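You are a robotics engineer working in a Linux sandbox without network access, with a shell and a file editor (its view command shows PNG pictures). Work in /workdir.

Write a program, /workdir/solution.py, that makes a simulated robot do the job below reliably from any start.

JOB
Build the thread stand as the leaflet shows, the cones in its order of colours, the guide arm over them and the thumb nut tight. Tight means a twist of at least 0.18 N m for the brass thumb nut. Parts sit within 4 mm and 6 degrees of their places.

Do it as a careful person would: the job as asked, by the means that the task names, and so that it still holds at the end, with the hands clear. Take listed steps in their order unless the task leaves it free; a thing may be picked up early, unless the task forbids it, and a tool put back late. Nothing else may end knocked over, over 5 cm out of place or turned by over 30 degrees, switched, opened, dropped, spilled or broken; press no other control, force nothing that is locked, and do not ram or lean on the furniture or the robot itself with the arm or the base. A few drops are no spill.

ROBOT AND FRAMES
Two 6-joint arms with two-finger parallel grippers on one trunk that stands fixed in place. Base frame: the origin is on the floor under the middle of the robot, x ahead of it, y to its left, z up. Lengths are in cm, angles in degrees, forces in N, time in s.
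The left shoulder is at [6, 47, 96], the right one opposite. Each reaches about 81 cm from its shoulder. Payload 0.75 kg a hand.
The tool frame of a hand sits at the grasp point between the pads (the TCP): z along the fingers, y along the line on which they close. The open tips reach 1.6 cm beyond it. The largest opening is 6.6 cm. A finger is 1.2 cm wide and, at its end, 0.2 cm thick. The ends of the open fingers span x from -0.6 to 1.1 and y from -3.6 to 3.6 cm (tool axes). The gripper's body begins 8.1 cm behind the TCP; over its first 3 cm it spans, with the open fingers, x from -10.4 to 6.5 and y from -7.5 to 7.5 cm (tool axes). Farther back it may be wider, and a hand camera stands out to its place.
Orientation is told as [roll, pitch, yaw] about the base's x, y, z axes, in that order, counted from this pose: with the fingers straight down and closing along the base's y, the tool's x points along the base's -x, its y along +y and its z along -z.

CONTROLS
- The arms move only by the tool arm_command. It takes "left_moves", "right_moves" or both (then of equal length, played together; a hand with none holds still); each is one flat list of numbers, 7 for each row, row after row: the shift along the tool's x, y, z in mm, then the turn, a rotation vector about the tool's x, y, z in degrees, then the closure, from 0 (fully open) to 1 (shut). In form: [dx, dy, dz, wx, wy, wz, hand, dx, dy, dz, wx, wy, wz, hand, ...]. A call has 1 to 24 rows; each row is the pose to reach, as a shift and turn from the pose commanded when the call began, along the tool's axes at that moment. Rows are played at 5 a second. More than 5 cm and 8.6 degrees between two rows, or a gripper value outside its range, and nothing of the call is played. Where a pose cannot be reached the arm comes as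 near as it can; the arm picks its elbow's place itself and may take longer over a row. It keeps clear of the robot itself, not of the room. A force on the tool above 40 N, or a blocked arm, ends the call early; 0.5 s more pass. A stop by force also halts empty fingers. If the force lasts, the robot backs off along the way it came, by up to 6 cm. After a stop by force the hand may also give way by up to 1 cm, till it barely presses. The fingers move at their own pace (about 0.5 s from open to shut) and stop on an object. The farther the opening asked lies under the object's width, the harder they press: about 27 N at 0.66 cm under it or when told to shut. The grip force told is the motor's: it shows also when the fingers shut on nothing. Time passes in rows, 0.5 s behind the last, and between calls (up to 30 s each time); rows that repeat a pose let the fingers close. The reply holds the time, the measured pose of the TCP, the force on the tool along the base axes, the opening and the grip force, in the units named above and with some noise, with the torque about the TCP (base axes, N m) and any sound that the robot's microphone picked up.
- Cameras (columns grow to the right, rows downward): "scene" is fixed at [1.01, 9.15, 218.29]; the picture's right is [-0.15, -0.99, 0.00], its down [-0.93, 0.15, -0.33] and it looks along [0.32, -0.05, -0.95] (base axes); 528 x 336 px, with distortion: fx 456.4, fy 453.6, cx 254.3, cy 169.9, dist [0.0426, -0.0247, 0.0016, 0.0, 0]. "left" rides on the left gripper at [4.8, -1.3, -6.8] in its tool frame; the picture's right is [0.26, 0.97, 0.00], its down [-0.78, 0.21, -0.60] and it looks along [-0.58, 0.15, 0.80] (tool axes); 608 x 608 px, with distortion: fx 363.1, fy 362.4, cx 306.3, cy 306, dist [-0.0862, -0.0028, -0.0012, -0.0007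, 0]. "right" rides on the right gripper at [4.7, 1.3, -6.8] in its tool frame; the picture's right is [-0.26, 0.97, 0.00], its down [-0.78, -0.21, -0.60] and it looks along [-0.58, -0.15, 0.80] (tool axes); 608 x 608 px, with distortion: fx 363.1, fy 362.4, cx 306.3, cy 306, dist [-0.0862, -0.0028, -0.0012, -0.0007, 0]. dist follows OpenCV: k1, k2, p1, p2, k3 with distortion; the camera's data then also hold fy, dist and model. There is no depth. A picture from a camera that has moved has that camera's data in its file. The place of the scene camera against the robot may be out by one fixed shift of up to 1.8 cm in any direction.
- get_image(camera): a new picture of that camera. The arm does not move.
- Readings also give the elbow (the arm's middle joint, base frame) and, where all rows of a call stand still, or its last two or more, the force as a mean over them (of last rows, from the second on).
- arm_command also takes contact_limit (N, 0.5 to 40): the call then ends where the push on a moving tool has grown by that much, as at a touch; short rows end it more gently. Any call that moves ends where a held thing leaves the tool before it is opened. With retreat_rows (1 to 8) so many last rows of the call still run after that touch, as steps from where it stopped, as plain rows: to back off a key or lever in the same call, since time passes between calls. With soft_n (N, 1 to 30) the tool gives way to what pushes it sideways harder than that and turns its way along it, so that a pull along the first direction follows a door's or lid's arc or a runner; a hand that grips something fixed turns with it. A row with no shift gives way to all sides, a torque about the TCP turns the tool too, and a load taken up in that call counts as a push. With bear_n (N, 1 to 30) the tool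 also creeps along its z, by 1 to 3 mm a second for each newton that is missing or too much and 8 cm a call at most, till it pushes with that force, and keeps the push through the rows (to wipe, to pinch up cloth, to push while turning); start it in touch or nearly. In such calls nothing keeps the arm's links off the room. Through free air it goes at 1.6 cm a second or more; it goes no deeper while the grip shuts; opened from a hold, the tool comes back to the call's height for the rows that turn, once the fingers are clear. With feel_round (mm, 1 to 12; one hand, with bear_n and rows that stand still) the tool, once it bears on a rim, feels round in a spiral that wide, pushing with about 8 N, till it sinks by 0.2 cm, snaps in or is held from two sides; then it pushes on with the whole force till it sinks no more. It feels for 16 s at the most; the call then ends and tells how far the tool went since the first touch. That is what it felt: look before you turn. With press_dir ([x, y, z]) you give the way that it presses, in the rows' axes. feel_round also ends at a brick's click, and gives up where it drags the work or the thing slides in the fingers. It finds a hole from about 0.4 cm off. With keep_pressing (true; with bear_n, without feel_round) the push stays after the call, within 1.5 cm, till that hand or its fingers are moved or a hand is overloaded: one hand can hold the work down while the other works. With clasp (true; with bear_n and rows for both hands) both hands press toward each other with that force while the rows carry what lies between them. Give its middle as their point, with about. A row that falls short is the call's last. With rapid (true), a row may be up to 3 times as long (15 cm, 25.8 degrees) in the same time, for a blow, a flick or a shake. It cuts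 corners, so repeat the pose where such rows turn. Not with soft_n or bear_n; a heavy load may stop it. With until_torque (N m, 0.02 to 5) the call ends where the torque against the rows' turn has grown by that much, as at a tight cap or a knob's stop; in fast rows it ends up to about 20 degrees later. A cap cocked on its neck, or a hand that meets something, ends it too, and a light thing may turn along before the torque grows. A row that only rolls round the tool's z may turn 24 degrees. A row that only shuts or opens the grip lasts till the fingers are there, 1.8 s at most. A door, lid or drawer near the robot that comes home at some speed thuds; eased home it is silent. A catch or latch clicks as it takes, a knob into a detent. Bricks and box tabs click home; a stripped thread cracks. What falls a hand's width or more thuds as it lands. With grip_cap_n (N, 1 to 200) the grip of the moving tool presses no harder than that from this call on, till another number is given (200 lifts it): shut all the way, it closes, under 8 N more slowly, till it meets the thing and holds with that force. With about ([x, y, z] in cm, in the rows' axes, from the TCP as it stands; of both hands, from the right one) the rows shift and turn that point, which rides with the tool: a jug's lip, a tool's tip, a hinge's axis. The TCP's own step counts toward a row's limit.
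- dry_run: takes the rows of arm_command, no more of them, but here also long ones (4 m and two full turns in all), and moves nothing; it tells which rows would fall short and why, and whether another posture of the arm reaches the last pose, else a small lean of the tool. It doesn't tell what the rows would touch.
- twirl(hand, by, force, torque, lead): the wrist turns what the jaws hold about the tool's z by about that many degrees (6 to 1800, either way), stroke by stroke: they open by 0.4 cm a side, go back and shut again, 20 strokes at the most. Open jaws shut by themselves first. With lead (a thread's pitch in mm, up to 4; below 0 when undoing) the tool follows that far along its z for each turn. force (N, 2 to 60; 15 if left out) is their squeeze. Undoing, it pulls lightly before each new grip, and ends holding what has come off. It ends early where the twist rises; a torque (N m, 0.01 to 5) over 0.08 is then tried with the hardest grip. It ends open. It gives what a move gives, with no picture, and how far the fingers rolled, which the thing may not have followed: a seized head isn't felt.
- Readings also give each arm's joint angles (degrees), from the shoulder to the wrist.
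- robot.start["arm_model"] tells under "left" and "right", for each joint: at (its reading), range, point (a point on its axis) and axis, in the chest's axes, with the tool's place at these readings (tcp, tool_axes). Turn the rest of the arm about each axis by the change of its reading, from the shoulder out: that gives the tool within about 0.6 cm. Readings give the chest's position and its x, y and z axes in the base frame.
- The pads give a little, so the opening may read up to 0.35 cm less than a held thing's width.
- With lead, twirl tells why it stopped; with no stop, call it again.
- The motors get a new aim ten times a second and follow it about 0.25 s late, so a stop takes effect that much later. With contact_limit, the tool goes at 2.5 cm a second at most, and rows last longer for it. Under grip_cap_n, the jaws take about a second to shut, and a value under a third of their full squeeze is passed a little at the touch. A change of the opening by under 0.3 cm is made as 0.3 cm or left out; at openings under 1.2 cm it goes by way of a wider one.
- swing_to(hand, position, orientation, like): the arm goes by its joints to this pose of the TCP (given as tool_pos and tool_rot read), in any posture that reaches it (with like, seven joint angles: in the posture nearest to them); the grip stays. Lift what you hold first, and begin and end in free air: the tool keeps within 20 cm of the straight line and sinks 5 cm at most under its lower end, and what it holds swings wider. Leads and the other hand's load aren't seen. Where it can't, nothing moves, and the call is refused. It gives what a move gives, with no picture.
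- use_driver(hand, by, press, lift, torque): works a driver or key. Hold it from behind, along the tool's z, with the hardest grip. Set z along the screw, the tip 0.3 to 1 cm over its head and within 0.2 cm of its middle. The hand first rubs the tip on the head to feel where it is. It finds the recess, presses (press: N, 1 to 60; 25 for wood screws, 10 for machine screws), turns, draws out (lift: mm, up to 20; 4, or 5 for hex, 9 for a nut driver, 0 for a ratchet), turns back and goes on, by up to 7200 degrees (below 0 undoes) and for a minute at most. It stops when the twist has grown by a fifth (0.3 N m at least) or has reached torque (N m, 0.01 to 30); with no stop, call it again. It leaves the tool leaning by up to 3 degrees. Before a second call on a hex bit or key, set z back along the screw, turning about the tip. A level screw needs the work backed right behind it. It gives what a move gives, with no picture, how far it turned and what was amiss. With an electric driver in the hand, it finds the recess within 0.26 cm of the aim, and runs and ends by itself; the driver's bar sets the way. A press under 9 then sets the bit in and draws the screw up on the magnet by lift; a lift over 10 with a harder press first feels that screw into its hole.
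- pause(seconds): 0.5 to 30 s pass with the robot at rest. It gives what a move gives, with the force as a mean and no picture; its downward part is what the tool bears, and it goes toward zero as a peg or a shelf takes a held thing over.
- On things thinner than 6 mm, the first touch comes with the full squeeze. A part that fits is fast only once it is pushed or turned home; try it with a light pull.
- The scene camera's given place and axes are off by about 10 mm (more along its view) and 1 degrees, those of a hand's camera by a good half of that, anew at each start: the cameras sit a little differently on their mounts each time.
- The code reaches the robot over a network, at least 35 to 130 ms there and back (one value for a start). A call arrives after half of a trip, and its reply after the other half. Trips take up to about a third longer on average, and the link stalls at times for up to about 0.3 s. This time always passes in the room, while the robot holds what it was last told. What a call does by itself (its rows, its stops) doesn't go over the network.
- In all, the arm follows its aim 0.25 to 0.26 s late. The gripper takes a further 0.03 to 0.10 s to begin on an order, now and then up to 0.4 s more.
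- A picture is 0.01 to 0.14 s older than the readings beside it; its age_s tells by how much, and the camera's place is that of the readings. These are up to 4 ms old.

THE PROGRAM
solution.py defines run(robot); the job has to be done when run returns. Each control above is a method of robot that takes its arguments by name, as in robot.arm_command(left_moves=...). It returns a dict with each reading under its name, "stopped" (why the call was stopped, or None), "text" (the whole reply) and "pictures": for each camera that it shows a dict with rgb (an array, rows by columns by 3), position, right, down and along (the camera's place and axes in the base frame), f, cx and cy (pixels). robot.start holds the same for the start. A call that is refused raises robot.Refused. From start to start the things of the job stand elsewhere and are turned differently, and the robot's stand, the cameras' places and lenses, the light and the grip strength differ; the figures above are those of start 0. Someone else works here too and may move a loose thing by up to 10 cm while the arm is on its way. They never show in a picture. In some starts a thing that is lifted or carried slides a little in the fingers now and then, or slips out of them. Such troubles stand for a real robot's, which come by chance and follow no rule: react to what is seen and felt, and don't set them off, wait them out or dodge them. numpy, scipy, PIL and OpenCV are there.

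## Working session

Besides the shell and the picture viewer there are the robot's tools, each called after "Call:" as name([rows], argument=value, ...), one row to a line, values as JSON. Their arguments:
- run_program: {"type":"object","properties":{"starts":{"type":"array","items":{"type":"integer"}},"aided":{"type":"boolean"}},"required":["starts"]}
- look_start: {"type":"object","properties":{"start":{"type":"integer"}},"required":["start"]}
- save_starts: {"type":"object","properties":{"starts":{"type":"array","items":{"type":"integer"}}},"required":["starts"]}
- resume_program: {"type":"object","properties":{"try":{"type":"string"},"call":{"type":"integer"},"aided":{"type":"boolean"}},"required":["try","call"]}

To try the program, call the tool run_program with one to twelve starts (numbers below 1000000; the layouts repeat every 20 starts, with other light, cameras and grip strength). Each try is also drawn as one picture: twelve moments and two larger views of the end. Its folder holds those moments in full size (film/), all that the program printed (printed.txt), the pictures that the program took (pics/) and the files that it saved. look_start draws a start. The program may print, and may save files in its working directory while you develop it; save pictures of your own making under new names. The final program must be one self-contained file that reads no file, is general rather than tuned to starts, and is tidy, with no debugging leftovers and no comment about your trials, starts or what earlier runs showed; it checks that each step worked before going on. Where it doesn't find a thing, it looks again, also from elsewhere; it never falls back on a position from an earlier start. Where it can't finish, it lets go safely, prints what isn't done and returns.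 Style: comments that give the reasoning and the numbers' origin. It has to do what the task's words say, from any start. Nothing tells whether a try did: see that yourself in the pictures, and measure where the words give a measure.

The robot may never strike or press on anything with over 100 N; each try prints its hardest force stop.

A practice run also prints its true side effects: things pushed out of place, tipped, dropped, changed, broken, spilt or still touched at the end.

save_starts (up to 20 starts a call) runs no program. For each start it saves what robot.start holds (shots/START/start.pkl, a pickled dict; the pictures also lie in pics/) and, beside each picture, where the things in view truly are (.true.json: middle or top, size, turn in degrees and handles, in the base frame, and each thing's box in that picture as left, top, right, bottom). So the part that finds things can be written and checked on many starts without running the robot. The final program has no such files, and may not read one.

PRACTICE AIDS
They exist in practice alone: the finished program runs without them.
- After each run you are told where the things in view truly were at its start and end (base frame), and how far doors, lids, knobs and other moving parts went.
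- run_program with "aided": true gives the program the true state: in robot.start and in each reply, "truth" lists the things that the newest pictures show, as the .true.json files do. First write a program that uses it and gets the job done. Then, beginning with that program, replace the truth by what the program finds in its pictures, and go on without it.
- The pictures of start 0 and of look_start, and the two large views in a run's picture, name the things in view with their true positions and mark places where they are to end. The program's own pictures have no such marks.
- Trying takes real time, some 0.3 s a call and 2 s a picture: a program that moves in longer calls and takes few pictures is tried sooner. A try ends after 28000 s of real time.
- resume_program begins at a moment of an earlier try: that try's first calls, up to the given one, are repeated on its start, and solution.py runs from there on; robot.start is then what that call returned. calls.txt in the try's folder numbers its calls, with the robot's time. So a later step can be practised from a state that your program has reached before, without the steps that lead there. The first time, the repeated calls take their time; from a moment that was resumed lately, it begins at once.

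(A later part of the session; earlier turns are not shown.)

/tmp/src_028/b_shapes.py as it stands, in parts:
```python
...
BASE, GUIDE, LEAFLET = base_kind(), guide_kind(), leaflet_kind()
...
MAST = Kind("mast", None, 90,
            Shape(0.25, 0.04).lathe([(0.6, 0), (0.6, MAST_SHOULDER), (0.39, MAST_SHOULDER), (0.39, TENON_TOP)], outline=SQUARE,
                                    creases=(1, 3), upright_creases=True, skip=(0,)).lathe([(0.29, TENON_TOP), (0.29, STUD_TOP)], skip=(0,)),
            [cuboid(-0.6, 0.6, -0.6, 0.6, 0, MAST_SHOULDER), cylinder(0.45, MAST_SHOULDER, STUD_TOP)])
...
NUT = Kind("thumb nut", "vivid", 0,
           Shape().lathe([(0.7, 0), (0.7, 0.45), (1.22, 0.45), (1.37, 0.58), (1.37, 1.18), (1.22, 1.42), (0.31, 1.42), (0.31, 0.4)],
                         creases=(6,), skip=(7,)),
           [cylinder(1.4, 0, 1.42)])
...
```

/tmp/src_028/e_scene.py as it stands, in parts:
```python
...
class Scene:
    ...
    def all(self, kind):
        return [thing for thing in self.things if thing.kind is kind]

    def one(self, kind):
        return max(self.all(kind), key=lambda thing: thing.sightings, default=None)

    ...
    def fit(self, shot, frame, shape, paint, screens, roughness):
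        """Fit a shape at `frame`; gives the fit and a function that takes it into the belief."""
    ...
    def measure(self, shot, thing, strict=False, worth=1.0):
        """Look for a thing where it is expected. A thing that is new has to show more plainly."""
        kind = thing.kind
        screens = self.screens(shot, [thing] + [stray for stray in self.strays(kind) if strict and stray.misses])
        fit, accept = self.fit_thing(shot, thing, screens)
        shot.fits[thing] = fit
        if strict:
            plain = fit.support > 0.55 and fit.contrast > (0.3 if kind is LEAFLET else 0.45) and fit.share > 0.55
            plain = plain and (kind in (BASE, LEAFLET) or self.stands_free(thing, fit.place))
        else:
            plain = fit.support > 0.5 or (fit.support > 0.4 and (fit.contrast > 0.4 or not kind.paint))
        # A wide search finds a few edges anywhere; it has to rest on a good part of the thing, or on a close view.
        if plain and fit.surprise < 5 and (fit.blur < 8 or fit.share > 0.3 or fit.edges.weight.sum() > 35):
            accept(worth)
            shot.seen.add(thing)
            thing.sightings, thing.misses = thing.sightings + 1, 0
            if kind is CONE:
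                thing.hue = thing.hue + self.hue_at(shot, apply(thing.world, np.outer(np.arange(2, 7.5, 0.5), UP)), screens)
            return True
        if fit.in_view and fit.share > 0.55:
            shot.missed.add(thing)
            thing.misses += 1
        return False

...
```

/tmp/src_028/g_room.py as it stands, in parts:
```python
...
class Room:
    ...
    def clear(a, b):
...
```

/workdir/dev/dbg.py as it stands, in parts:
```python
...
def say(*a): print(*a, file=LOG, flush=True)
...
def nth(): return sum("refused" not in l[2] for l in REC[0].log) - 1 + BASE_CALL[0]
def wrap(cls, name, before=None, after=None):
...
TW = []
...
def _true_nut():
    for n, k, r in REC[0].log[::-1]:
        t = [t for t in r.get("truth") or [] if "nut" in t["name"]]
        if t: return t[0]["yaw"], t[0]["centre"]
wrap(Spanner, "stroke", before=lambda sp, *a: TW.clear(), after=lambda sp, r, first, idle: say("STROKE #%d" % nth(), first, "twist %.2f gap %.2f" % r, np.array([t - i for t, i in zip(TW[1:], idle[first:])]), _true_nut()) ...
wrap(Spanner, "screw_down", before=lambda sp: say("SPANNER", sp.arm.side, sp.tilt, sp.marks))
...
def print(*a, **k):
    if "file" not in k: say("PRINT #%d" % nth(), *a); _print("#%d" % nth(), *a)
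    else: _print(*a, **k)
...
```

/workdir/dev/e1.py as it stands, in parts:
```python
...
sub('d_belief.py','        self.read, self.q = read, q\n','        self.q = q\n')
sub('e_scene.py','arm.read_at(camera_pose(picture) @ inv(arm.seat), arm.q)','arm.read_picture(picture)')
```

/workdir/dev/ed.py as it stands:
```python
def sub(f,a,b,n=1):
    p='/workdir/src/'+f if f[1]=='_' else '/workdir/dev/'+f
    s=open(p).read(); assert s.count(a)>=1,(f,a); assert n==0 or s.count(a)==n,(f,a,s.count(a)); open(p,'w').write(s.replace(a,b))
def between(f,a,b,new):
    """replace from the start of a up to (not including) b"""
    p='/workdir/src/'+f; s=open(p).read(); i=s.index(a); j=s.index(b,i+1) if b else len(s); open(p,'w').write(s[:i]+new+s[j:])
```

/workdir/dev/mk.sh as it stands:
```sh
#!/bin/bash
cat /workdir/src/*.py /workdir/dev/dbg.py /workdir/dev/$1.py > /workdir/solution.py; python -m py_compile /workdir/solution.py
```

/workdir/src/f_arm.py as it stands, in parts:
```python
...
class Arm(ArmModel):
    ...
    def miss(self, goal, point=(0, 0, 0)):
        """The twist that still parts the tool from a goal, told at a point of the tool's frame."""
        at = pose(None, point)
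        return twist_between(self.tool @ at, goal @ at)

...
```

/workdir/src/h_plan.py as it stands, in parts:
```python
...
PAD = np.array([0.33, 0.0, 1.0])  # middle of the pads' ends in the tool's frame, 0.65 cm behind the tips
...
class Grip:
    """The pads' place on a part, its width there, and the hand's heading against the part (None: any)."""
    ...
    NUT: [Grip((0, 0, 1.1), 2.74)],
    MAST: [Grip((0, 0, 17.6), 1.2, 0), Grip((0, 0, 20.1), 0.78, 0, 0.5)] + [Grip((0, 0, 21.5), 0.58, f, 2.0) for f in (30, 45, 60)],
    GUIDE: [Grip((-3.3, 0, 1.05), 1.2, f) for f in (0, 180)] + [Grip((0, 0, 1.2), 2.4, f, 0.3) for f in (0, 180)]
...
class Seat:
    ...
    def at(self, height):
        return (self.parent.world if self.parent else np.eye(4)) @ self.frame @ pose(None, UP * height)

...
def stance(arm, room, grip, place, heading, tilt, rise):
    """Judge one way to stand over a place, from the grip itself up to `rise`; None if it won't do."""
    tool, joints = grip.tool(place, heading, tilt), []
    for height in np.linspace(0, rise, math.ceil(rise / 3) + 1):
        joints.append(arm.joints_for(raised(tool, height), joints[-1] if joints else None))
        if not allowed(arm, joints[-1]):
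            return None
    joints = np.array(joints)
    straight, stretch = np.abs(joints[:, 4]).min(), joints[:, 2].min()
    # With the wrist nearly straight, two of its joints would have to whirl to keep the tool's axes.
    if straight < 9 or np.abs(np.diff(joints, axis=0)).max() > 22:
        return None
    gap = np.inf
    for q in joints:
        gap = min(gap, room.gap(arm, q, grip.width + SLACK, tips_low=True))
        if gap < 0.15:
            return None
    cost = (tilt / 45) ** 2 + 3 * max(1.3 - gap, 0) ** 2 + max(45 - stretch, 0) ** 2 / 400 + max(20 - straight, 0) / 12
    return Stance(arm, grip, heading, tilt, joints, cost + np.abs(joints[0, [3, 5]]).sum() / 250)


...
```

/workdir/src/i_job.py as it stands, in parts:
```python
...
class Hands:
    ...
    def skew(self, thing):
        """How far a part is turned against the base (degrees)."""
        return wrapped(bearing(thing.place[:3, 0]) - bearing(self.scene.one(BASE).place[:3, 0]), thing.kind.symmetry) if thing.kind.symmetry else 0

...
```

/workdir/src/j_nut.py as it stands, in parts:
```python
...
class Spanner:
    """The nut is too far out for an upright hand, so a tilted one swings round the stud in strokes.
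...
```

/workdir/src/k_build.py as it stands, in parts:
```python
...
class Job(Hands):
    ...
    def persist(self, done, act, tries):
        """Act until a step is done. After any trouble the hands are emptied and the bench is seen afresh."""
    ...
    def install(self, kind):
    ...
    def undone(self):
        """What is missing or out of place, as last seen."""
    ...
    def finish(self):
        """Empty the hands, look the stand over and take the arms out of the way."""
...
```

View /workdir/v/a.png

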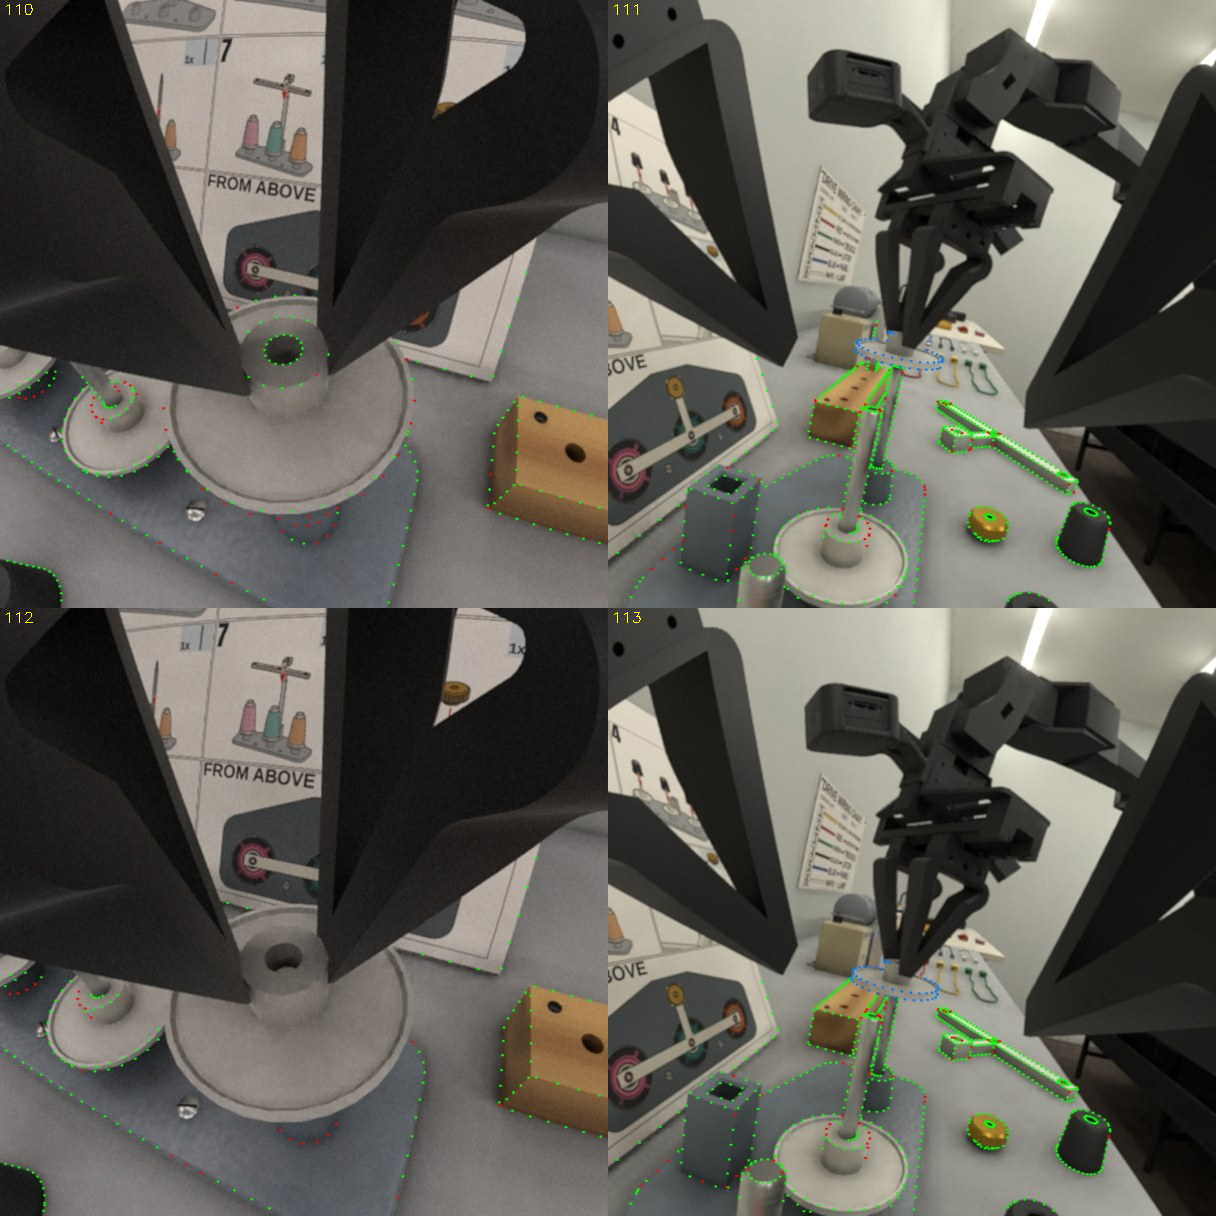

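```bash
cd /workdir/dev; cat > /tmp/e.py <<'EOF'
from ed import *
sub('e_scene.py','''            plain = fit.support > 0.5 or (fit.support > 0.4 and (fit.contrast > 0.4 or not kind.paint))''',
'''            # A thing in a hand is known to be there, and the hand's shadow may take its colour away.
            vouched = fit.contrast > 0.4 or not kind.paint or (thing.holder and fit.in_view and fit.blur < 8)
            plain = fit.support > (0.4 if vouched else 0.5)''')
sub('h_plan.py','Grip((0, 0, 21.5), 0.58','Grip((0, 0, 21.7), 0.58')
EOF
PYTHONPATH=. python /tmp/e.py; cd ..; awk '/^CHECKPOINT arm/,/^CHECKPOINT nut/' runs/028_start105/dbg.txt | cut -c1-190
```

```text
CHECKPOINT arm call 532
   #532 open r 2.7 t732 F[-0.9, -1.2, -4.0] M[0.18, -0.09, -0.15] w2.73 g0
   #533 swing r [ 29.  36.  73.  52.  63. -96.] miss [ 0.02 -0.14 -0.15  0.04  0.25  0.18]
   #534 swing r [  20.   32.  115.   63.   57. -142.] miss [ 0.1   0.   -0.44 -0.27  0.36  0.28]
   #535 swing l [ 19.  16.  79.  39.  72. -71.] miss [-0.35  0.36 -0.22  0.4   0.09 -0.76]
   #535 open l 6.6 t738 F[10.8, -3.5, 1.5] M[-0.09, -0.18, 0.16] w6.59 g0
TAKE #535 guid13 [ 32.67 -16.52   0.01] right tilt 50 heading 117 grip [-3.3   0.    1.05] cost 2.7 cpu 250
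   #536 swing r [  20.   32.  115.   63.   57. -142.] miss [ 0.03 -0.02 -0.31 -0.19  0.34  0.15]
   #536 open r 2.7 t739 F[6.2, 1.1, -4.6] M[0.09, 0.16, 0.14] w2.73 g0
    o227 r 
   #538 line r z4.0 miss [ 0.23  0.07 -0.13] [-0.33 -0.27 -0.19] t741 F[0.9, 0.5, 2.0] M[0.12, 0.13, 0.13] w2.73 g0
    o228 r 
   #540 line r z1.9 miss [-0.33 -0.04 -0.33] [-0.14  0.08 -0.23] t743 F[-5.2, -2.2, 4.3] M[0.06, 0.15, 0.14] w2.73 g0
   #541 line r z1.9 miss [-0.15  0.02 -0.04] [-0.07  0.41  0.12] t744 F[1.4, 0.5, 1.4] M[0.02, -0.03, 0.01] w2.73 g0
   #542 line r z1.9 miss [-0.04 -0.02 -0.09] [ 0.11 -0.06 -0.03] t746 F[-6.2, -2.1, 3.2] M[-0.15, -0.15, -0.18] w2.73 g0
    o229 r 
   #544 open r 0.0 t748 F[-5.0, -0.7, 2.5] M[-0.19, -0.17, -0.06] w1.11 g20
   #545 line r z5.1 miss [-0.15 -0.06 -0.07] [-0.02  0.19 -0.1 ] t749 F[6.7, 2.9, -5.8] M[-0.13, -0.19, -0.18] w1.11 g21
   held #546 o229r+0.63/3/1.1 o230r+0.68/7/0.6 [0.43 0.   1.15] pitch 50.1 roll -0.0 sd [0.04 0.03 0.06]
PUT #546 [49.85  5.26 19.96] heading -1 cost 3.0 watcher True
   #547 swing r [  16.   20.  128.   61.   58. -145.] miss [ 0.13  0.12 -0.45  0.19  0.14  0.31]
   #548 swing r [ 44.  14.  60.   1.  86. -31.] miss [-0.13 -2.23  0.3   0.3  -0.1  -0.31]
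   #549 swing r [ 66.  40.  51. -46.  69.  74.] miss [-0.03 -0.19  0.11  0.34 -0.71 -0.11]
   #550 swing r [ 65.  57.  20. -43.  78.  63.] miss [ 0.12 -1.28  2.87 -0.21 -0.91  1.14]
JUMP #552 guid13
   held #552 o231r-0.27/6/3.4 o232l+0.62/19/1.8 [1.3 0.  1.3] pitch 50.7 roll 0.9 sd [0.08 0.05 0.1 ]
  LINEUP #552 [0. 0. 0.]
   #553 line r z26.2 miss [ 0.12 -0.15 -0.  ] [-0.06  0.01 -0.11] t764 F[0.2, -0.5, 0.9] M[-0.13, 0.2, -0.15] w1.11 g20
   #554 line r z26.2 miss [-0.05  0.21  0.44] [ 0.45 -0.25  0.08] t765 F[-0.9, -1.0, -5.9] M[0.19, -0.19, 0.14] w1.11 g20
   #555 line r z26.5 miss [-0.09 -0.02 -0.39] [-0.57  0.39 -0.29] t766 F[9.0, 17.8, 1.7] M[-0.12, 0.21, -0.2] w1.11 g20
JUMP #557 guid13
   held #557 o233r+0.67/6/2.7 o234l+0.66/7/3.9 [ 0.52 -0.    1.  ] pitch 50.4 roll -0.0 sd [0.04 0.03 0.05]
   #558 line r z25.4 miss [0.1  0.09 0.28] [-0.06 -0.25  0.51] t770 F[3.3, 6.6, 2.4] M[-0.12, 0.15, -0.18] w1.11 g20
   #559 line r z25.4 miss [ 0.01 -0.27 -0.71] [-0.77  0.33 -0.52] t771 F[5.6, 14.6, 0.3] M[-0.2, 0.01, -0.16] w1.11 g20
   #560 line r z25.0 miss [0.06 0.16 2.4 ] [ 1.89 -0.99  0.34] t772 F[4.3, 7.3, -2.1] M[-0.04, 0.06, -0.04] w1.11 g20
   held #562 o235r+0.66/2/1.5 o236l+0.67/1/1.6 [ 0.5  -0.02  1.02] pitch 50.2 roll 0.0 sd [0.04 0.03 0.05]
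   #563 line r z25.5 miss [-0.03 -0.13 -0.14] [-0.09 -0.03  0.03] t776 F[7.3, 17.1, 2.0] M[-0.13, 0.19, -0.14] w1.11 g20
   #564 line r z25.5 miss [-0.03 -0.13 -0.17] [-0.12 -0.04 -0.01] t777 F[5.5, 12.0, -0.1] M[-0.13, 0.17, -0.17] w1.11 g20
   #565 line r z25.3 miss [-0.07 -0.16 -0.01] [-0.13 -0.02 -0.07] t778 F[7.2, 17.3, 0.8] M[-0.15, 0.15, -0.16] w1.11 g20
   held #567 o237r+0.68/2/1.3 o238l+0.65/1/1.2 [ 0.49 -0.03  1.03] pitch 50.0 roll 0.0 sd [0.03 0.03 0.05]
   #568 line r z24.1 miss [-0.01 -0.1  -0.85] [-0.64  0.48 -0.09] t781 F[7.4, 17.8, 3.9] M[-0.16, 0.04, -0.15] w1.11 g20
   held #570 o239r+0.67/3/0.8 o240l+0.64/2/1.6 [ 0.47 -0.03  1.07] pitch 49.4 roll 0.0 sd [0.03 0.02 0.04]
   offset [ 0.05  0.35 21.96] lean 1.2 yaw 1.8 entry 21.95 height 19.00
  STIR #570 21.05
JUMP #573 guid13
   held #573 o241r+0.65/4/1.1 o242l+0.66/6/1.4 [ 0.47 -0.06  1.04] pitch 45.9 roll 0.3 sd [0.04 0.03 0.05]
   offset [-0.   -0.17 21.27] lean 3.3 yaw 0.7 entry 21.95 height 19.00
  LINEUP #573 [-0.  0.  0.]
TROUBLE in line 573 Trouble the right arm can't follow the path
PRINT #573 the right arm can't follow the path; trying again
   #574 line r z26.6 miss [-0.04  0.3   1.45] [ 0.81 -0.87  0.21] t791 F[-3.8, -7.5, -4.0] M[0.18, -0.03, 0.16] w1.11 g20
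   #575 line r z27.7 miss [0.04 0.27 0.09] [ 0.14 -0.21  0.3 ] t792 F[2.0, 3.5, 2.9] M[-0.06, 0.12, -0.07] w1.11 g20
   held #576 o242l+0.66/6/1.4 o243r+0.67/7/0.4 [ 0.45 -0.06  1.07] pitch 45.7 roll 0.2 sd [0.04 0.04 0.06]
PRINT #576 the right arm can't set the guide arm down as it holds it
   #576 open l 6.6 t792 F[1.6, -0.9, -0.1] M[0.0, -0.02, -0.03] w6.59 g0
   held #577 o243r+0.67/7/0.4 o244r+0.67/7/0.6 [ 0.45 -0.07  1.07] pitch 45.7 roll 0.1 sd [0.04 0.04 0.06]
   #578 swing l [ 38. -28. 113.   1.  94.  19.] miss [-0.64  0.47 -0.3   0.4   0.13 -0.73]
PUT #578 [34.8  4.8  0. ] heading 0 cost 3.6 watcher False
   #579 swing r [ 66.  44.  28. -46.  83.  62.] miss [ 0.08  0.01 -0.77  0.05  0.76 -0.42]
   #580 swing r [ 78.  45.  69. -49.  63. 100.] miss [-0.27  1.01  0.1   0.07 -0.36  0.01]
   #581 swing r [ 78.  54.  69. -52.  57. 109.] miss [-0.   -0.39  0.06 -0.01 -0.07  0.15]
   held #582 o244r+0.67/7/0.6 o245r+0.66/3/0.4 [ 0.45 -0.06  1.08] pitch 45.7 roll 0.1 sd [0.04 0.03 0.05]
   #583 line r z1.9 miss [ 0.05 -0.01 -0.2 ] [-0.18 -0.13 -0.21] t805 F[-2.2, -8.1, 4.8] M[-0.25, -0.04, -0.22] w1.11 g20
   held #584 o245r+0.66/3/0.4 o246r+0.61/4/0.5 [ 0.45 -0.06  1.09] pitch 45.5 roll 0.1 sd [0.04 0.03 0.05]
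   offset [-0.04  0.05  0.01] lean 0.1 yaw 0.3 entry 0.00 height 0.00
   #585 open r 2.7 t807 F[-2.1, -10.1, 3.8] M[0.01, -0.04, 0.03] w2.70 g0
   #586 line r z6.2 miss [ 0.04 -0.1  -0.07] [-0.02 -0.13  0.09] t809 F[2.5, 7.1, -5.4] M[0.18, 0.05, 0.23] w2.70 g0
    o247 r 
   #588 open l 2.7 t812 F[2.8, -2.5, 1.4] M[0.03, 0.01, 0.03] w2.70 g0
   #589 swing r [ 39. -30. 114.   2.  92.  14.] miss [ 0.38  0.07 -0.08 -0.45 -0.17  0.54]
   #590 swing l [ 65.  35.  92. -24.  46.  87.] miss [-0.2   0.03 -0.47  0.06  0.61 -0.51]
   #591 swing r [ 29.  30.  57.  38.  74. -69.] miss [ 0.03 -0.4   0.6  -0.13 -0.1   0.17]
   #592 open r 6.6 t820 F[-8.6, -3.4, -1.9] M[0.01, 0.06, 0.05] w6.59 g0
TAKE #592 guid13 [34.72  4.91  0.01] left tilt 20 heading -0 grip [-3.3   0.    1.05] cost 0.7 cpu 272
   #593 swing l [ 65.  35.  92. -24.  46.  87.] miss [-0.13  0.16 -0.16 -0.07  0.06 -0.22]
   #593 open l 2.7 t821 F[5.1, -8.2, -4.0] M[-0.26, -0.04, -0.09] w2.70 g0
    o248 l 
   #595 line l z4.2 miss [ 0.02  0.03 -0.17] [-0.25  0.17  0.14] t824 F[1.0, -2.4, 4.0] M[0.22, 0.06, 0.12] w2.70 g0
    o249 l 
   #597 line l z2.1 miss [ 0.07  0.07 -0.1 ] [-0.03 -0.04  0.4 ] t826 F[-0.2, -1.8, 2.8] M[0.23, 0.07, 0.14] w2.70 g0
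    o250 l 
   #599 open l 0.0 t828 F[-1.6, 0.2, 7.1] M[0.19, 0.0, 0.0] w1.11 g20
   #600 line l z5.2 miss [-0.02  0.04  0.11] [ 0.14  0.09 -0.31] t830 F[1.5, -1.7, -6.3] M[-0.22, -0.11, -0.13] w1.11 g20
   held #601 o250l+0.65/3/0.4 o251l+0.64/7/0.3 [ 0.31 -0.    1.1 ] pitch 19.8 roll 0.1 sd [0.03 0.03 0.04]
PUT #601 [49.87  5.17 19.98] heading -1 cost 0.6 watcher True
   #602 swing l [ 66.  27.  89. -21.  56.  82.] miss [-0.04  0.38 -0.23 -0.06  0.03  0.07]
   #603 swing l [ 51.  30.  50. -14.  86.  54.] miss [ 0.06 -0.1   0.22 -0.13 -0.17  0.14]
   #604 swing l [ 51.  41.  38. -14.  86.  54.] miss [-0.02 -0.19  0.31 -0.08 -0.11  0.07]
   held #606 o252l+0.64/3/0.7 o253r+0.69/2/0.8 [ 0.32 -0.01  1.08] pitch 20.0 roll 0.1 sd [0.03 0.02 0.03]
  LINEUP #606 [-0.  0.  0.]
   #607 line l z25.6 miss [-0.07  0.06  0.3 ] [ 0.01 -0.18 -0.09] t838 F[11.7, -15.3, 3.8] M[0.17, 0.23, 0.01] w1.11 g20
   #608 line l z25.6 miss [ 0.02 -0.24  0.33] [-0.53 -0.34 -0.3 ] t840 F[6.1, -7.4, -1.3] M[-0.07, -0.08, -0.02] w1.11 g20
   #609 line l z25.8 miss [-0.14 -0.06 -0.11] [ 0.17  0.15 -0.2 ] t840 F[-1.2, 1.9, -4.7] M[0.05, 0.05, -0.01] w1.11 g20
   held #611 o254l+0.67/2/0.6 o255r+0.69/1/0.4 [ 0.32 -0.01  1.07] pitch 20.0 roll 0.1 sd [0.03 0.02 0.03]
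   #612 line l z25.6 miss [ 0.06 -0.08 -0.05] [ 0.07 -0.2  -0.  ] t843 F[11.0, -14.7, 2.4] M[0.02, 0.0, -0.01] w1.11 g20
   #613 line l z25.5 miss [-0.01 -0.02 -0.  ] [ 0.13 -0.09  0.1 ] t844 F[13.2, -15.5, 4.1] M[0.17, 0.21, 0.0] w1.11 g20
   held #615 o256l+0.67/2/0.3 o257r+0.68/1/0.2 [ 0.32 -0.01  1.07] pitch 20.0 roll 0.1 sd [0.03 0.02 0.04]
   #616 line l z24.2 miss [ 0.05 -0.07  0.42] [-0.02 -0.27  0.05] t848 F[2.7, -4.9, 2.3] M[0.17, 0.23, 0.06] w1.11 g20
   held #618 o258l+0.63/3/0.7 o259r+0.69/2/0.6 [ 0.32 -0.01  1.07] pitch 20.1 roll 0.0 sd [0.03 0.02 0.03]
   offset [-0.03  0.07 20.65] lean 0.4 yaw -0.2 entry 21.95 height 19.00
  LINEUP #618 [-0. -0.  0.]
   #619 line l z24.4 miss [ 0.01 -0.15  0.15] [-0.07 -0.24 -0.19] t850 F[-9.2, 12.7, -5.4] M[-0.19, -0.11, -0.05] w1.11 g20
   #620 line l z24.4 miss [-0.03 -0.1   0.1 ] [ 0.04 -0.2  -0.17] t851 F[-9.0, 11.6, -4.1] M[-0.12, -0.06, -0.01] w1.11 g21
   #621 line l z24.4 miss [-0.1  -0.04 -0.01] [ 0.19 -0.02 -0.2 ] t852 F[-11.1, 13.0, -4.0] M[-0.23, -0.12, -0.08] w1.11 g20
   held #623 o260l+0.66/2/0.3 o261r+0.70/1/0.4 [ 0.32 -0.01  1.07] pitch 20.0 roll 0.0 sd [0.03 0.02 0.03]
   #624 line l z24.4 miss [ 0.03 -0.16  0.49] [-0.31 -0.39 -0.07] t855 F[4.2, -5.7, 2.7] M[0.16, 0.15, 0.02] w1.11 g20
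   #625 line l z24.4 miss [-0.11 -0.02 -0.26] [ 0.22  0.17 -0.17] t856 F[6.8, -8.8, 0.1] M[0.16, 0.15, 0.02] w1.11 g21
   #626 line l z24.4 miss [-0.14  0.02 -0.19] [ 0.34  0.25 -0.04] t857 F[5.9, -5.9, -0.6] M[-0.01, -0.02, -0.05] w1.11 g20
   held #628 o262l+0.67/2/0.3 o263r+0.70/1/0.5 [ 0.32 -0.01  1.06] pitch 20.0 roll 0.0 sd [0.03 0.02 0.04]
   #629 line l z24.3 miss [-0.12 -0.02 -0.27] [ 0.24  0.18 -0.07] t860 F[8.6, -11.0, 1.6] M[0.09, 0.04, 0.06] w1.11 g20
   #630 line l z24.3 miss [-0.11 -0.03 -0.3 ] [ 0.21  0.16 -0.09] t861 F[8.3, -10.7, 1.2] M[0.09, 0.1, 0.04] w1.11 g20
   #631 line l z24.1 miss [-0.15 -0.08 -0.04] [0.07 0.06 0.02] t862 F[11.0, -13.4, 2.9] M[0.18, 0.16, 0.06] w1.11 g20
   held #633 o264l+0.66/2/0.4 o265r+0.69/1/0.6 [ 0.31 -0.01  1.06] pitch 20.0 roll 0.0 sd [0.03 0.02 0.04]
   #634 line l z23.0 miss [-0.19 -0.09 -0.07] [-0.09 -0.14 -0.14] t865 F[-0.1, 0.1, 1.6] M[0.15, 0.21, 0.04] w1.11 g20
   held #636 o266l+0.63/3/0.9 o267r+0.64/2/0.5 [ 0.32 -0.01  1.07] pitch 20.0 roll -0.0 sd [0.03 0.02 0.04]
   offset [ 0.07  0.03 19.92] lean 0.3 yaw -0.3 entry 21.95 height 19.00
   #637 line l z22.0 miss [-0.12  0.21 -0.23] [0.33 0.32 0.44] t868 F[10.9, -13.7, 4.0] M[0.27, 0.14, 0.05] w1.11 g20
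   held #639 o268l+0.66/3/0.3 o269r+0.63/2/0.5 [ 0.32 -0.01  1.08] pitch 19.9 roll -0.0 sd [0.03 0.02 0.04]
   offset [ 0.05 -0.04 19.05] lean 1.1 yaw -0.0 entry 21.95 height 19.00
   #640 open l 2.7 t872 F[7.1, -9.4, 1.0] M[0.17, 0.18, 0.05] w2.70 g0
   #641 line l z27.3 miss [-0.13  0.01 -0.1 ] [-0.01  0.08 -0.39] t873 F[-11.2, 14.3, -6.5] M[-0.12, -0.17, -0.02] w2.70 g0
    o270 l 
    o271 r 
   offset [ 0.03 -0.02 19.06] lean 2.0 yaw 0.2 entry 21.95 height 19.00
CHECKPOINT nut call 644
```

```bash
cd /workdir/dev; cat > /tmp/e.py <<'EOF'
from ed import *
sub('h_plan.py','''    cost = (tilt / 45) ** 2 + 3 * max(1.3 - gap, 0) ** 2 + max(45 - stretch, 0) ** 2 / 400 + max(20 - straight, 0) / 12
''','''    # Each term is about 1 where a stance begins to be a nuisance. With the elbow under 28 degrees, steps of a millimetre fail.
    cost = (tilt / 45) ** 2 + 3 * max(1.3 - gap, 0) ** 2 + max(45 - stretch, 0) ** 2 / 400 + max(28 - stretch, 0) / 2 + max(20 - straight, 0) / 12
''')
sub('dbg.py','''        if t: return t[0]["yaw"], t[0]["centre"]
''','''        g = [t["yaw"] + 90 for t in r.get("truth") or [] if "guide" in t["name"]]
        if t: return t[0]["yaw"], t[0]["centre"], g
''')
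sub('dbg.py','''wrap(Spanner, "stroke", before=lambda sp, *a: TW.clear(), after=lambda sp, r, first, idle: say("STROKE #%d" % nth(), first, "twist %.2f gap %.2f" % r, np.array([t - i for t, i in zip(TW[1:], idle[first:])]), _true_nut()))''',
'''wrap(Spanner, "stroke", after=lambda sp, r, first, idle: say("STROKE #%d" % nth(), first, "firm" if r else "    ", "gap %.2f" % sp.gap, np.array([t - i for t, i in zip(TW, idle[first:])]), "z%.2f" % sp.arm.miss(sp.at(sp.heading), PAD)[2], _true_nut()))
wrap(Spanner, "grip_at", after=lambda sp, r, m: (TW.clear(), say("   gripped #%d" % nth(), sp.arm.miss(sp.at(m), PAD)[:3])))
wrap(Spanner, "look", after=lambda sp, r: say("   look #%d skew %.1f" % (nth(), sp.hands.skew(sp.guide)), _true_nut(), sp.arm.miss(sp.at(sp.heading), PAD)[:3]))
wrap(Spanner, "straighten", after=lambda sp, r: r and say("SLACKENED #%d" % nth()))''')
EOF
PYTHONPATH=. python /tmp/e.py; cat > m8.py <<'EOF'
def main(robot):
    job = Job(robot)
    Job.clear_ahead = lambda self, kind: None
    job.persist(lambda: job.scene.all(MAST), job.survey, 3)
    for kind in (MAST, GUIDE, NUT): job.install(kind)
    good, low, done = Spanner.GRIP, Grip((0, 0, 0.65), 2.74), []
    def b(sp, *a):
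        if sp.gap and sp.gap < 0.14 and not done: Spanner.GRIP = low
    def c(sp, *a):
        done.append(1); Spanner.GRIP = good
    wrap(Spanner, "stroke", before=b); wrap(Spanner, "straighten", before=c)
    job.persist(lambda: job.tight, job.tighten, 5)
    job.finish(); print(job.undone(), job.skew(job.scene.one(GUIDE)))
EOF
./mk.sh m8
```

```text
(no output)
```

Call:
run_program(starts=[103,106,105,116], aided=true)

```text
start 103: the program ran to its end; ended at 997 s after 673 calls; force stops 0; side effects: none; picture: runs/029_start103/film.png
truly, at the start (base frame, cm): spindle middle [60.0, -20.0, 79.3], turned -90.0 degrees; cone dish middle [37.1, 10.9, 74.8], turned 164.0 degrees; tapered sleeve middle [46.4, 5.0, 75.6], turned -175.0 degrees; overlock cone middle [54.6, 36.5, 79.0], turned -105.0 degrees; spindle middle [60.0, -24.5, 79.3], turned -90.0 degrees; cone dish middle [43.6, 20.8, 74.8], turned 179.0 degrees; tapered sleeve middle [38.1, 0.0, 75.6], turned -109.0 degrees; overlock cone middle [76.9, 24.5, 79.0], turned 128.0 degrees; spindle middle [60.0, -29.0, 79.3], turned -90.0 degrees; cone dish middle [66.5, 20.4, 74.8], turned -73.0 degrees; tapered sleeve middle [46.2, -4.0, 75.6], turned 45.0 degrees; overlock cone middle [41.5, 30.8, 79.0], turned 89.0 degrees; square mast middle [60.0, -34.5, 85.6], turned -90.0 degrees; thread guide arm middle [48.4, -34.2, 74.9], turned -73.0 degrees; brass thumb nut middle [51.1, 17.7, 74.7], turned -170.0 degrees
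truly, at the end (base frame, cm): spindle middle [60.0, -20.0, 79.3], turned -90.0 degrees; cone dish middle [37.1, 10.9, 74.8], turned 164.0 degrees; tapered sleeve middle [46.4, 5.0, 75.6], turned -175.0 degrees; overlock cone middle [54.6, 36.5, 79.0], turned -105.0 degrees; spindle middle [60.0, -24.5, 79.3], turned -90.0 degrees; cone dish middle [43.6, 20.8, 74.8], turned 179.0 degrees; tapered sleeve middle [38.1, 0.0, 75.6], turned -109.0 degrees; overlock cone middle [76.9, 24.5, 79.0], turned 128.0 degrees; spindle middle [60.0, -29.0, 79.3], turned -90.0 degrees; cone dish middle [66.5, 20.4, 74.8], turned -73.0 degrees; tapered sleeve middle [46.2, -4.0, 75.6], turned 45.0 degrees; overlock cone middle [41.5, 30.8, 79.0], turned 89.0 degrees; square mast middle [60.4, 0.0, 86.0], turned -91.0 degrees; thread guide arm middle [57.6, 0.1, 94.9], turned -92.0 degrees; brass thumb nut middle [60.3, 0.0, 96.5], turned -126.0 degrees
truly, parts that move: light switch rocker turns from -7 (shut) to 7 (open) degrees: 7 at the start, 7 to 7 on the way, 7 at the end
#560 the right arm was stopped: stopped in row 3 (right hand): the held thing left the tool; the commanded pose is now the measured one
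#601 the right arm was stopped: stopped in row 3 (right hand): the held thing left the tool; the commanded pose is now the measured one
#665 the thumb nut holds a twist of 0.34 N m
#673 ['spindle: 0 of 3 in place', 'dish: 0 of 3 in place', 'sleeve: 0 of 3 in place', 'cone: 0 of 3 in place'] -1.5764050883586265

start 106: the program ran to its end; ended at 824 s after 537 calls; force stops 0; side effects: none; picture: runs/029_start106/film.png
truly, at the start (base frame, cm): spindle middle [55.0, -15.0, 79.3], turned -90.0 degrees; cone dish middle [35.4, 23.9, 74.8], turned -97.0 degrees; tapered sleeve middle [35.3, -7.1, 75.6], turned -22.0 degrees; overlock cone middle [51.1, 35.5, 79.0], turned 16.0 degrees; spindle middle [55.0, -19.5, 79.3], turned -90.0 degrees; cone dish middle [49.5, 26.1, 74.8], turned -88.0 degrees; tapered sleeve middle [37.2, -0.2, 75.6], turned -96.0 degrees; overlock cone middle [70.3, 32.4, 79.0], turned -118.0 degrees; spindle middle [55.0, -24.0, 79.3], turned -90.0 degrees; cone dish middle [35.7, 14.4, 74.8], turned -179.0 degrees; tapered sleeve middle [49.2, -28.8, 75.6], turned -34.0 degrees; overlock cone middle [40.3, 36.2, 79.0], turned 156.0 degrees; square mast middle [55.0, -29.5, 85.6], turned -90.0 degrees; thread guide arm middle [69.1, -31.5, 74.9], turned 94.0 degrees; brass thumb nut middle [43.0, -37.1, 74.7], turned 25.0 degrees
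truly, at the end (base frame, cm): spindle middle [55.0, -15.0, 79.3], turned -90.0 degrees; cone dish middle [35.4, 23.9, 74.8], turned -97.0 degrees; tapered sleeve middle [35.3, -7.1, 75.6], turned -22.0 degrees; overlock cone middle [51.1, 35.5, 79.0], turned 16.0 degrees; spindle middle [55.0, -19.5, 79.3], turned -90.0 degrees; cone dish middle [49.5, 26.1, 74.8], turned -88.0 degrees; tapered sleeve middle [37.2, -0.2, 75.6], turned -96.0 degrees; overlock cone middle [70.3, 32.4, 79.0], turned -118.0 degrees; spindle middle [55.0, -24.0, 79.3], turned -90.0 degrees; cone dish middle [35.7, 14.4, 74.8], turned -179.0 degrees; tapered sleeve middle [49.2, -28.8, 75.6], turned -34.0 degrees; overlock cone middle [40.3, 36.2, 79.0], turned 156.0 degrees; square mast middle [55.4, 5.0, 86.0], turned -90.0 degrees; thread guide arm middle [52.6, 5.1, 94.9], turned -92.0 degrees; brass thumb nut middle [55.3, 5.0, 96.5], turned 58.0 degrees
#93 no clear way for the right arm; trying again
#527 the thumb nut holds a twist of 0.26 N m
#535 ['spindle: 0 of 3 in place', 'dish: 0 of 3 in place', 'sleeve: 0 of 3 in place', 'cone: 0 of 3 in place'] -2.348615889592253

start 105: the program ran to its end; ended at 221 s after 150 calls; force stops 0; side effects: none; picture: runs/029_start105/film.png
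truly, at the start (base frame, cm): spindle middle [50.0, -15.0, 79.3], turned -90.0 degrees; cone dish middle [29.7, 16.6, 74.8], turned 21.0 degrees; tapered sleeve middle [29.7, -0.8, 75.6], turned 111.0 degrees; overlock cone middle [41.8, 35.5, 79.0], turned -167.0 degrees; spindle middle [50.0, -19.5, 79.3], turned -90.0 degrees; cone dish middle [32.8, 27.9, 74.8], turned -18.0 degrees; tapered sleeve middle [35.5, 9.1, 75.6], turned 74.0 degrees; overlock cone middle [61.3, 36.0, 79.0], turned -81.0 degrees; spindle middle [50.0, -24.0, 79.3], turned -90.0 degrees; cone dish middle [46.2, 26.4, 74.8], turned -71.0 degrees; tapered sleeve middle [29.6, 8.0, 75.6], turned 112.0 degrees; overlock cone middle [31.4, 37.1, 79.0], turned -2.0 degrees; square mast middle [50.0, -29.5, 85.6], turned -90.0 degrees; thread guide arm middle [34.5, -19.1, 74.9], turned 27.0 degrees; brass thumb nut middle [51.1, -7.9, 74.7], turned 66.0 degrees; thread stand leaflet middle [64.7, 9.0, 87.3], turned -90.0 degrees
truly, at the end (base frame, cm): spindle middle [50.0, -15.0, 79.3], turned -90.0 degrees; cone dish middle [29.7, 16.6, 74.8], turned 21.0 degrees; tapered sleeve middle [29.7, -0.8, 75.6], turned 111.0 degrees; overlock cone middle [41.8, 35.5, 79.0], turned -167.0 degrees; spindle middle [50.0, -19.5, 79.3], turned -90.0 degrees; cone dish middle [32.8, 27.9, 74.8], turned -18.0 degrees; tapered sleeve middle [35.5, 9.1, 75.6], turned 74.0 degrees; overlock cone middle [61.3, 36.0, 79.0], turned -81.0 degrees; spindle middle [50.0, -24.0, 79.3], turned -92.0 degrees; cone dish middle [46.2, 26.4, 74.8], turned -71.0 degrees; tapered sleeve middle [29.6, 8.0, 75.6], turned 112.0 degrees; overlock cone middle [31.4, 37.1, 79.0], turned -2.0 degrees; square mast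 middle [50.4, 5.0, 86.0], turned 90.0 degrees; thread guide arm middle [47.5, 4.9, 94.8], turned -90.0 degrees; brass thumb nut middle [51.1, -7.9, 74.7], turned 66.0 degrees; thread stand leaflet middle [64.7, 9.0, 87.3], turned -90.0 degrees
truly, parts that move: light switch rocker turns from -7 (shut) to 7 (open) degrees: 7 at the start, 7 to 7 on the way, 7 at the end
#150 neither hand can get the thumb nut to its seat
#150 neither hand can get the thumb nut to its seat
#150 neither hand can get the thumb nut to its seat
#150 neither hand can get the thumb nut to its seat
#150 neither hand can get the thumb nut to its seat
#150 neither hand can get the thumb nut to its seat
#150 neither hand can get the thumb nut to its seat
#150 neither hand can get the thumb nut to its seat
#150 neither hand can get the thumb nut to its seat
#150 CRASH Trouble('too many tries have failed') persist:2369 < install:2378 < main:2569 < run:2535

start 116: the program ran to its end; ended at 720 s after 464 calls; force stops 0; side effects: none; picture: runs/029_start116/film.png
truly, at the start (base frame, cm): spindle middle [50.0, -15.0, 79.3], turned -90.0 degrees; cone dish middle [30.9, 28.1, 74.8], turned -106.0 degrees; tapered sleeve middle [30.1, 13.7, 75.6], turned -57.0 degrees; overlock cone middle [44.8, 35.9, 79.0], turned -150.0 degrees; spindle middle [50.0, -19.5, 79.3], turned -90.0 degrees; cone dish middle [40.8, 23.4, 74.8], turned -117.0 degrees; tapered sleeve middle [35.2, -11.0, 75.6], turned 148.0 degrees; overlock cone middle [63.1, 35.5, 79.0], turned -78.0 degrees; spindle middle [50.0, -24.0, 79.3], turned -90.0 degrees; cone dish middle [50.4, 26.7, 74.8], turned -87.0 degrees; tapered sleeve middle [38.0, 3.6, 75.6], turned -26.0 degrees; overlock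 cone middle [35.6, 39.2, 79.0], turned 152.0 degrees; square mast middle [50.0, -29.5, 85.6], turned -90.0 degrees; thread guide arm middle [37.9, -28.8, 74.9], turned 100.0 degrees; brass thumb nut middle [33.5, -3.2, 74.7], turned -99.0 degrees; thread stand leaflet middle [64.7, 9.0, 87.3], turned -90.0 degrees
truly, at the end (base frame, cm): spindle middle [50.0, -15.0, 79.3], turned -90.0 degrees; cone dish middle [30.9, 28.1, 74.8], turned -106.0 degrees; tapered sleeve middle [30.1, 13.7, 75.6], turned -57.0 degrees; overlock cone middle [44.8, 35.9, 79.0], turned -150.0 degrees; spindle middle [50.0, -19.5, 79.3], turned -90.0 degrees; cone dish middle [40.8, 23.4, 74.8], turned -117.0 degrees; tapered sleeve middle [35.2, -11.0, 75.6], turned 148.0 degrees; overlock cone middle [63.1, 35.5, 79.0], turned -78.0 degrees; spindle middle [50.0, -24.0, 79.3], turned -90.0 degrees; cone dish middle [50.4, 26.7, 74.8], turned -87.0 degrees; tapered sleeve middle [38.0, 3.6, 75.6], turned -26.0 degrees; overlock cone middle [35.6, 39.2, 79.0], turned 152.0 degrees; square mast middle [50.4, 5.0, 86.0], turned -1.0 degrees; thread guide arm middle [47.6, 5.2, 94.9], turned -93.0 degrees; brass thumb nut middle [50.3, 5.0, 96.5], turned -108.0 degrees
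#457 the thumb nut holds a twist of 0.38 N m
#464 ['spindle: 0 of 3 in place', 'dish: 0 of 3 in place', 'sleeve: 0 of 3 in place', 'cone: 0 of 3 in place'] -3.2786385911973923
```

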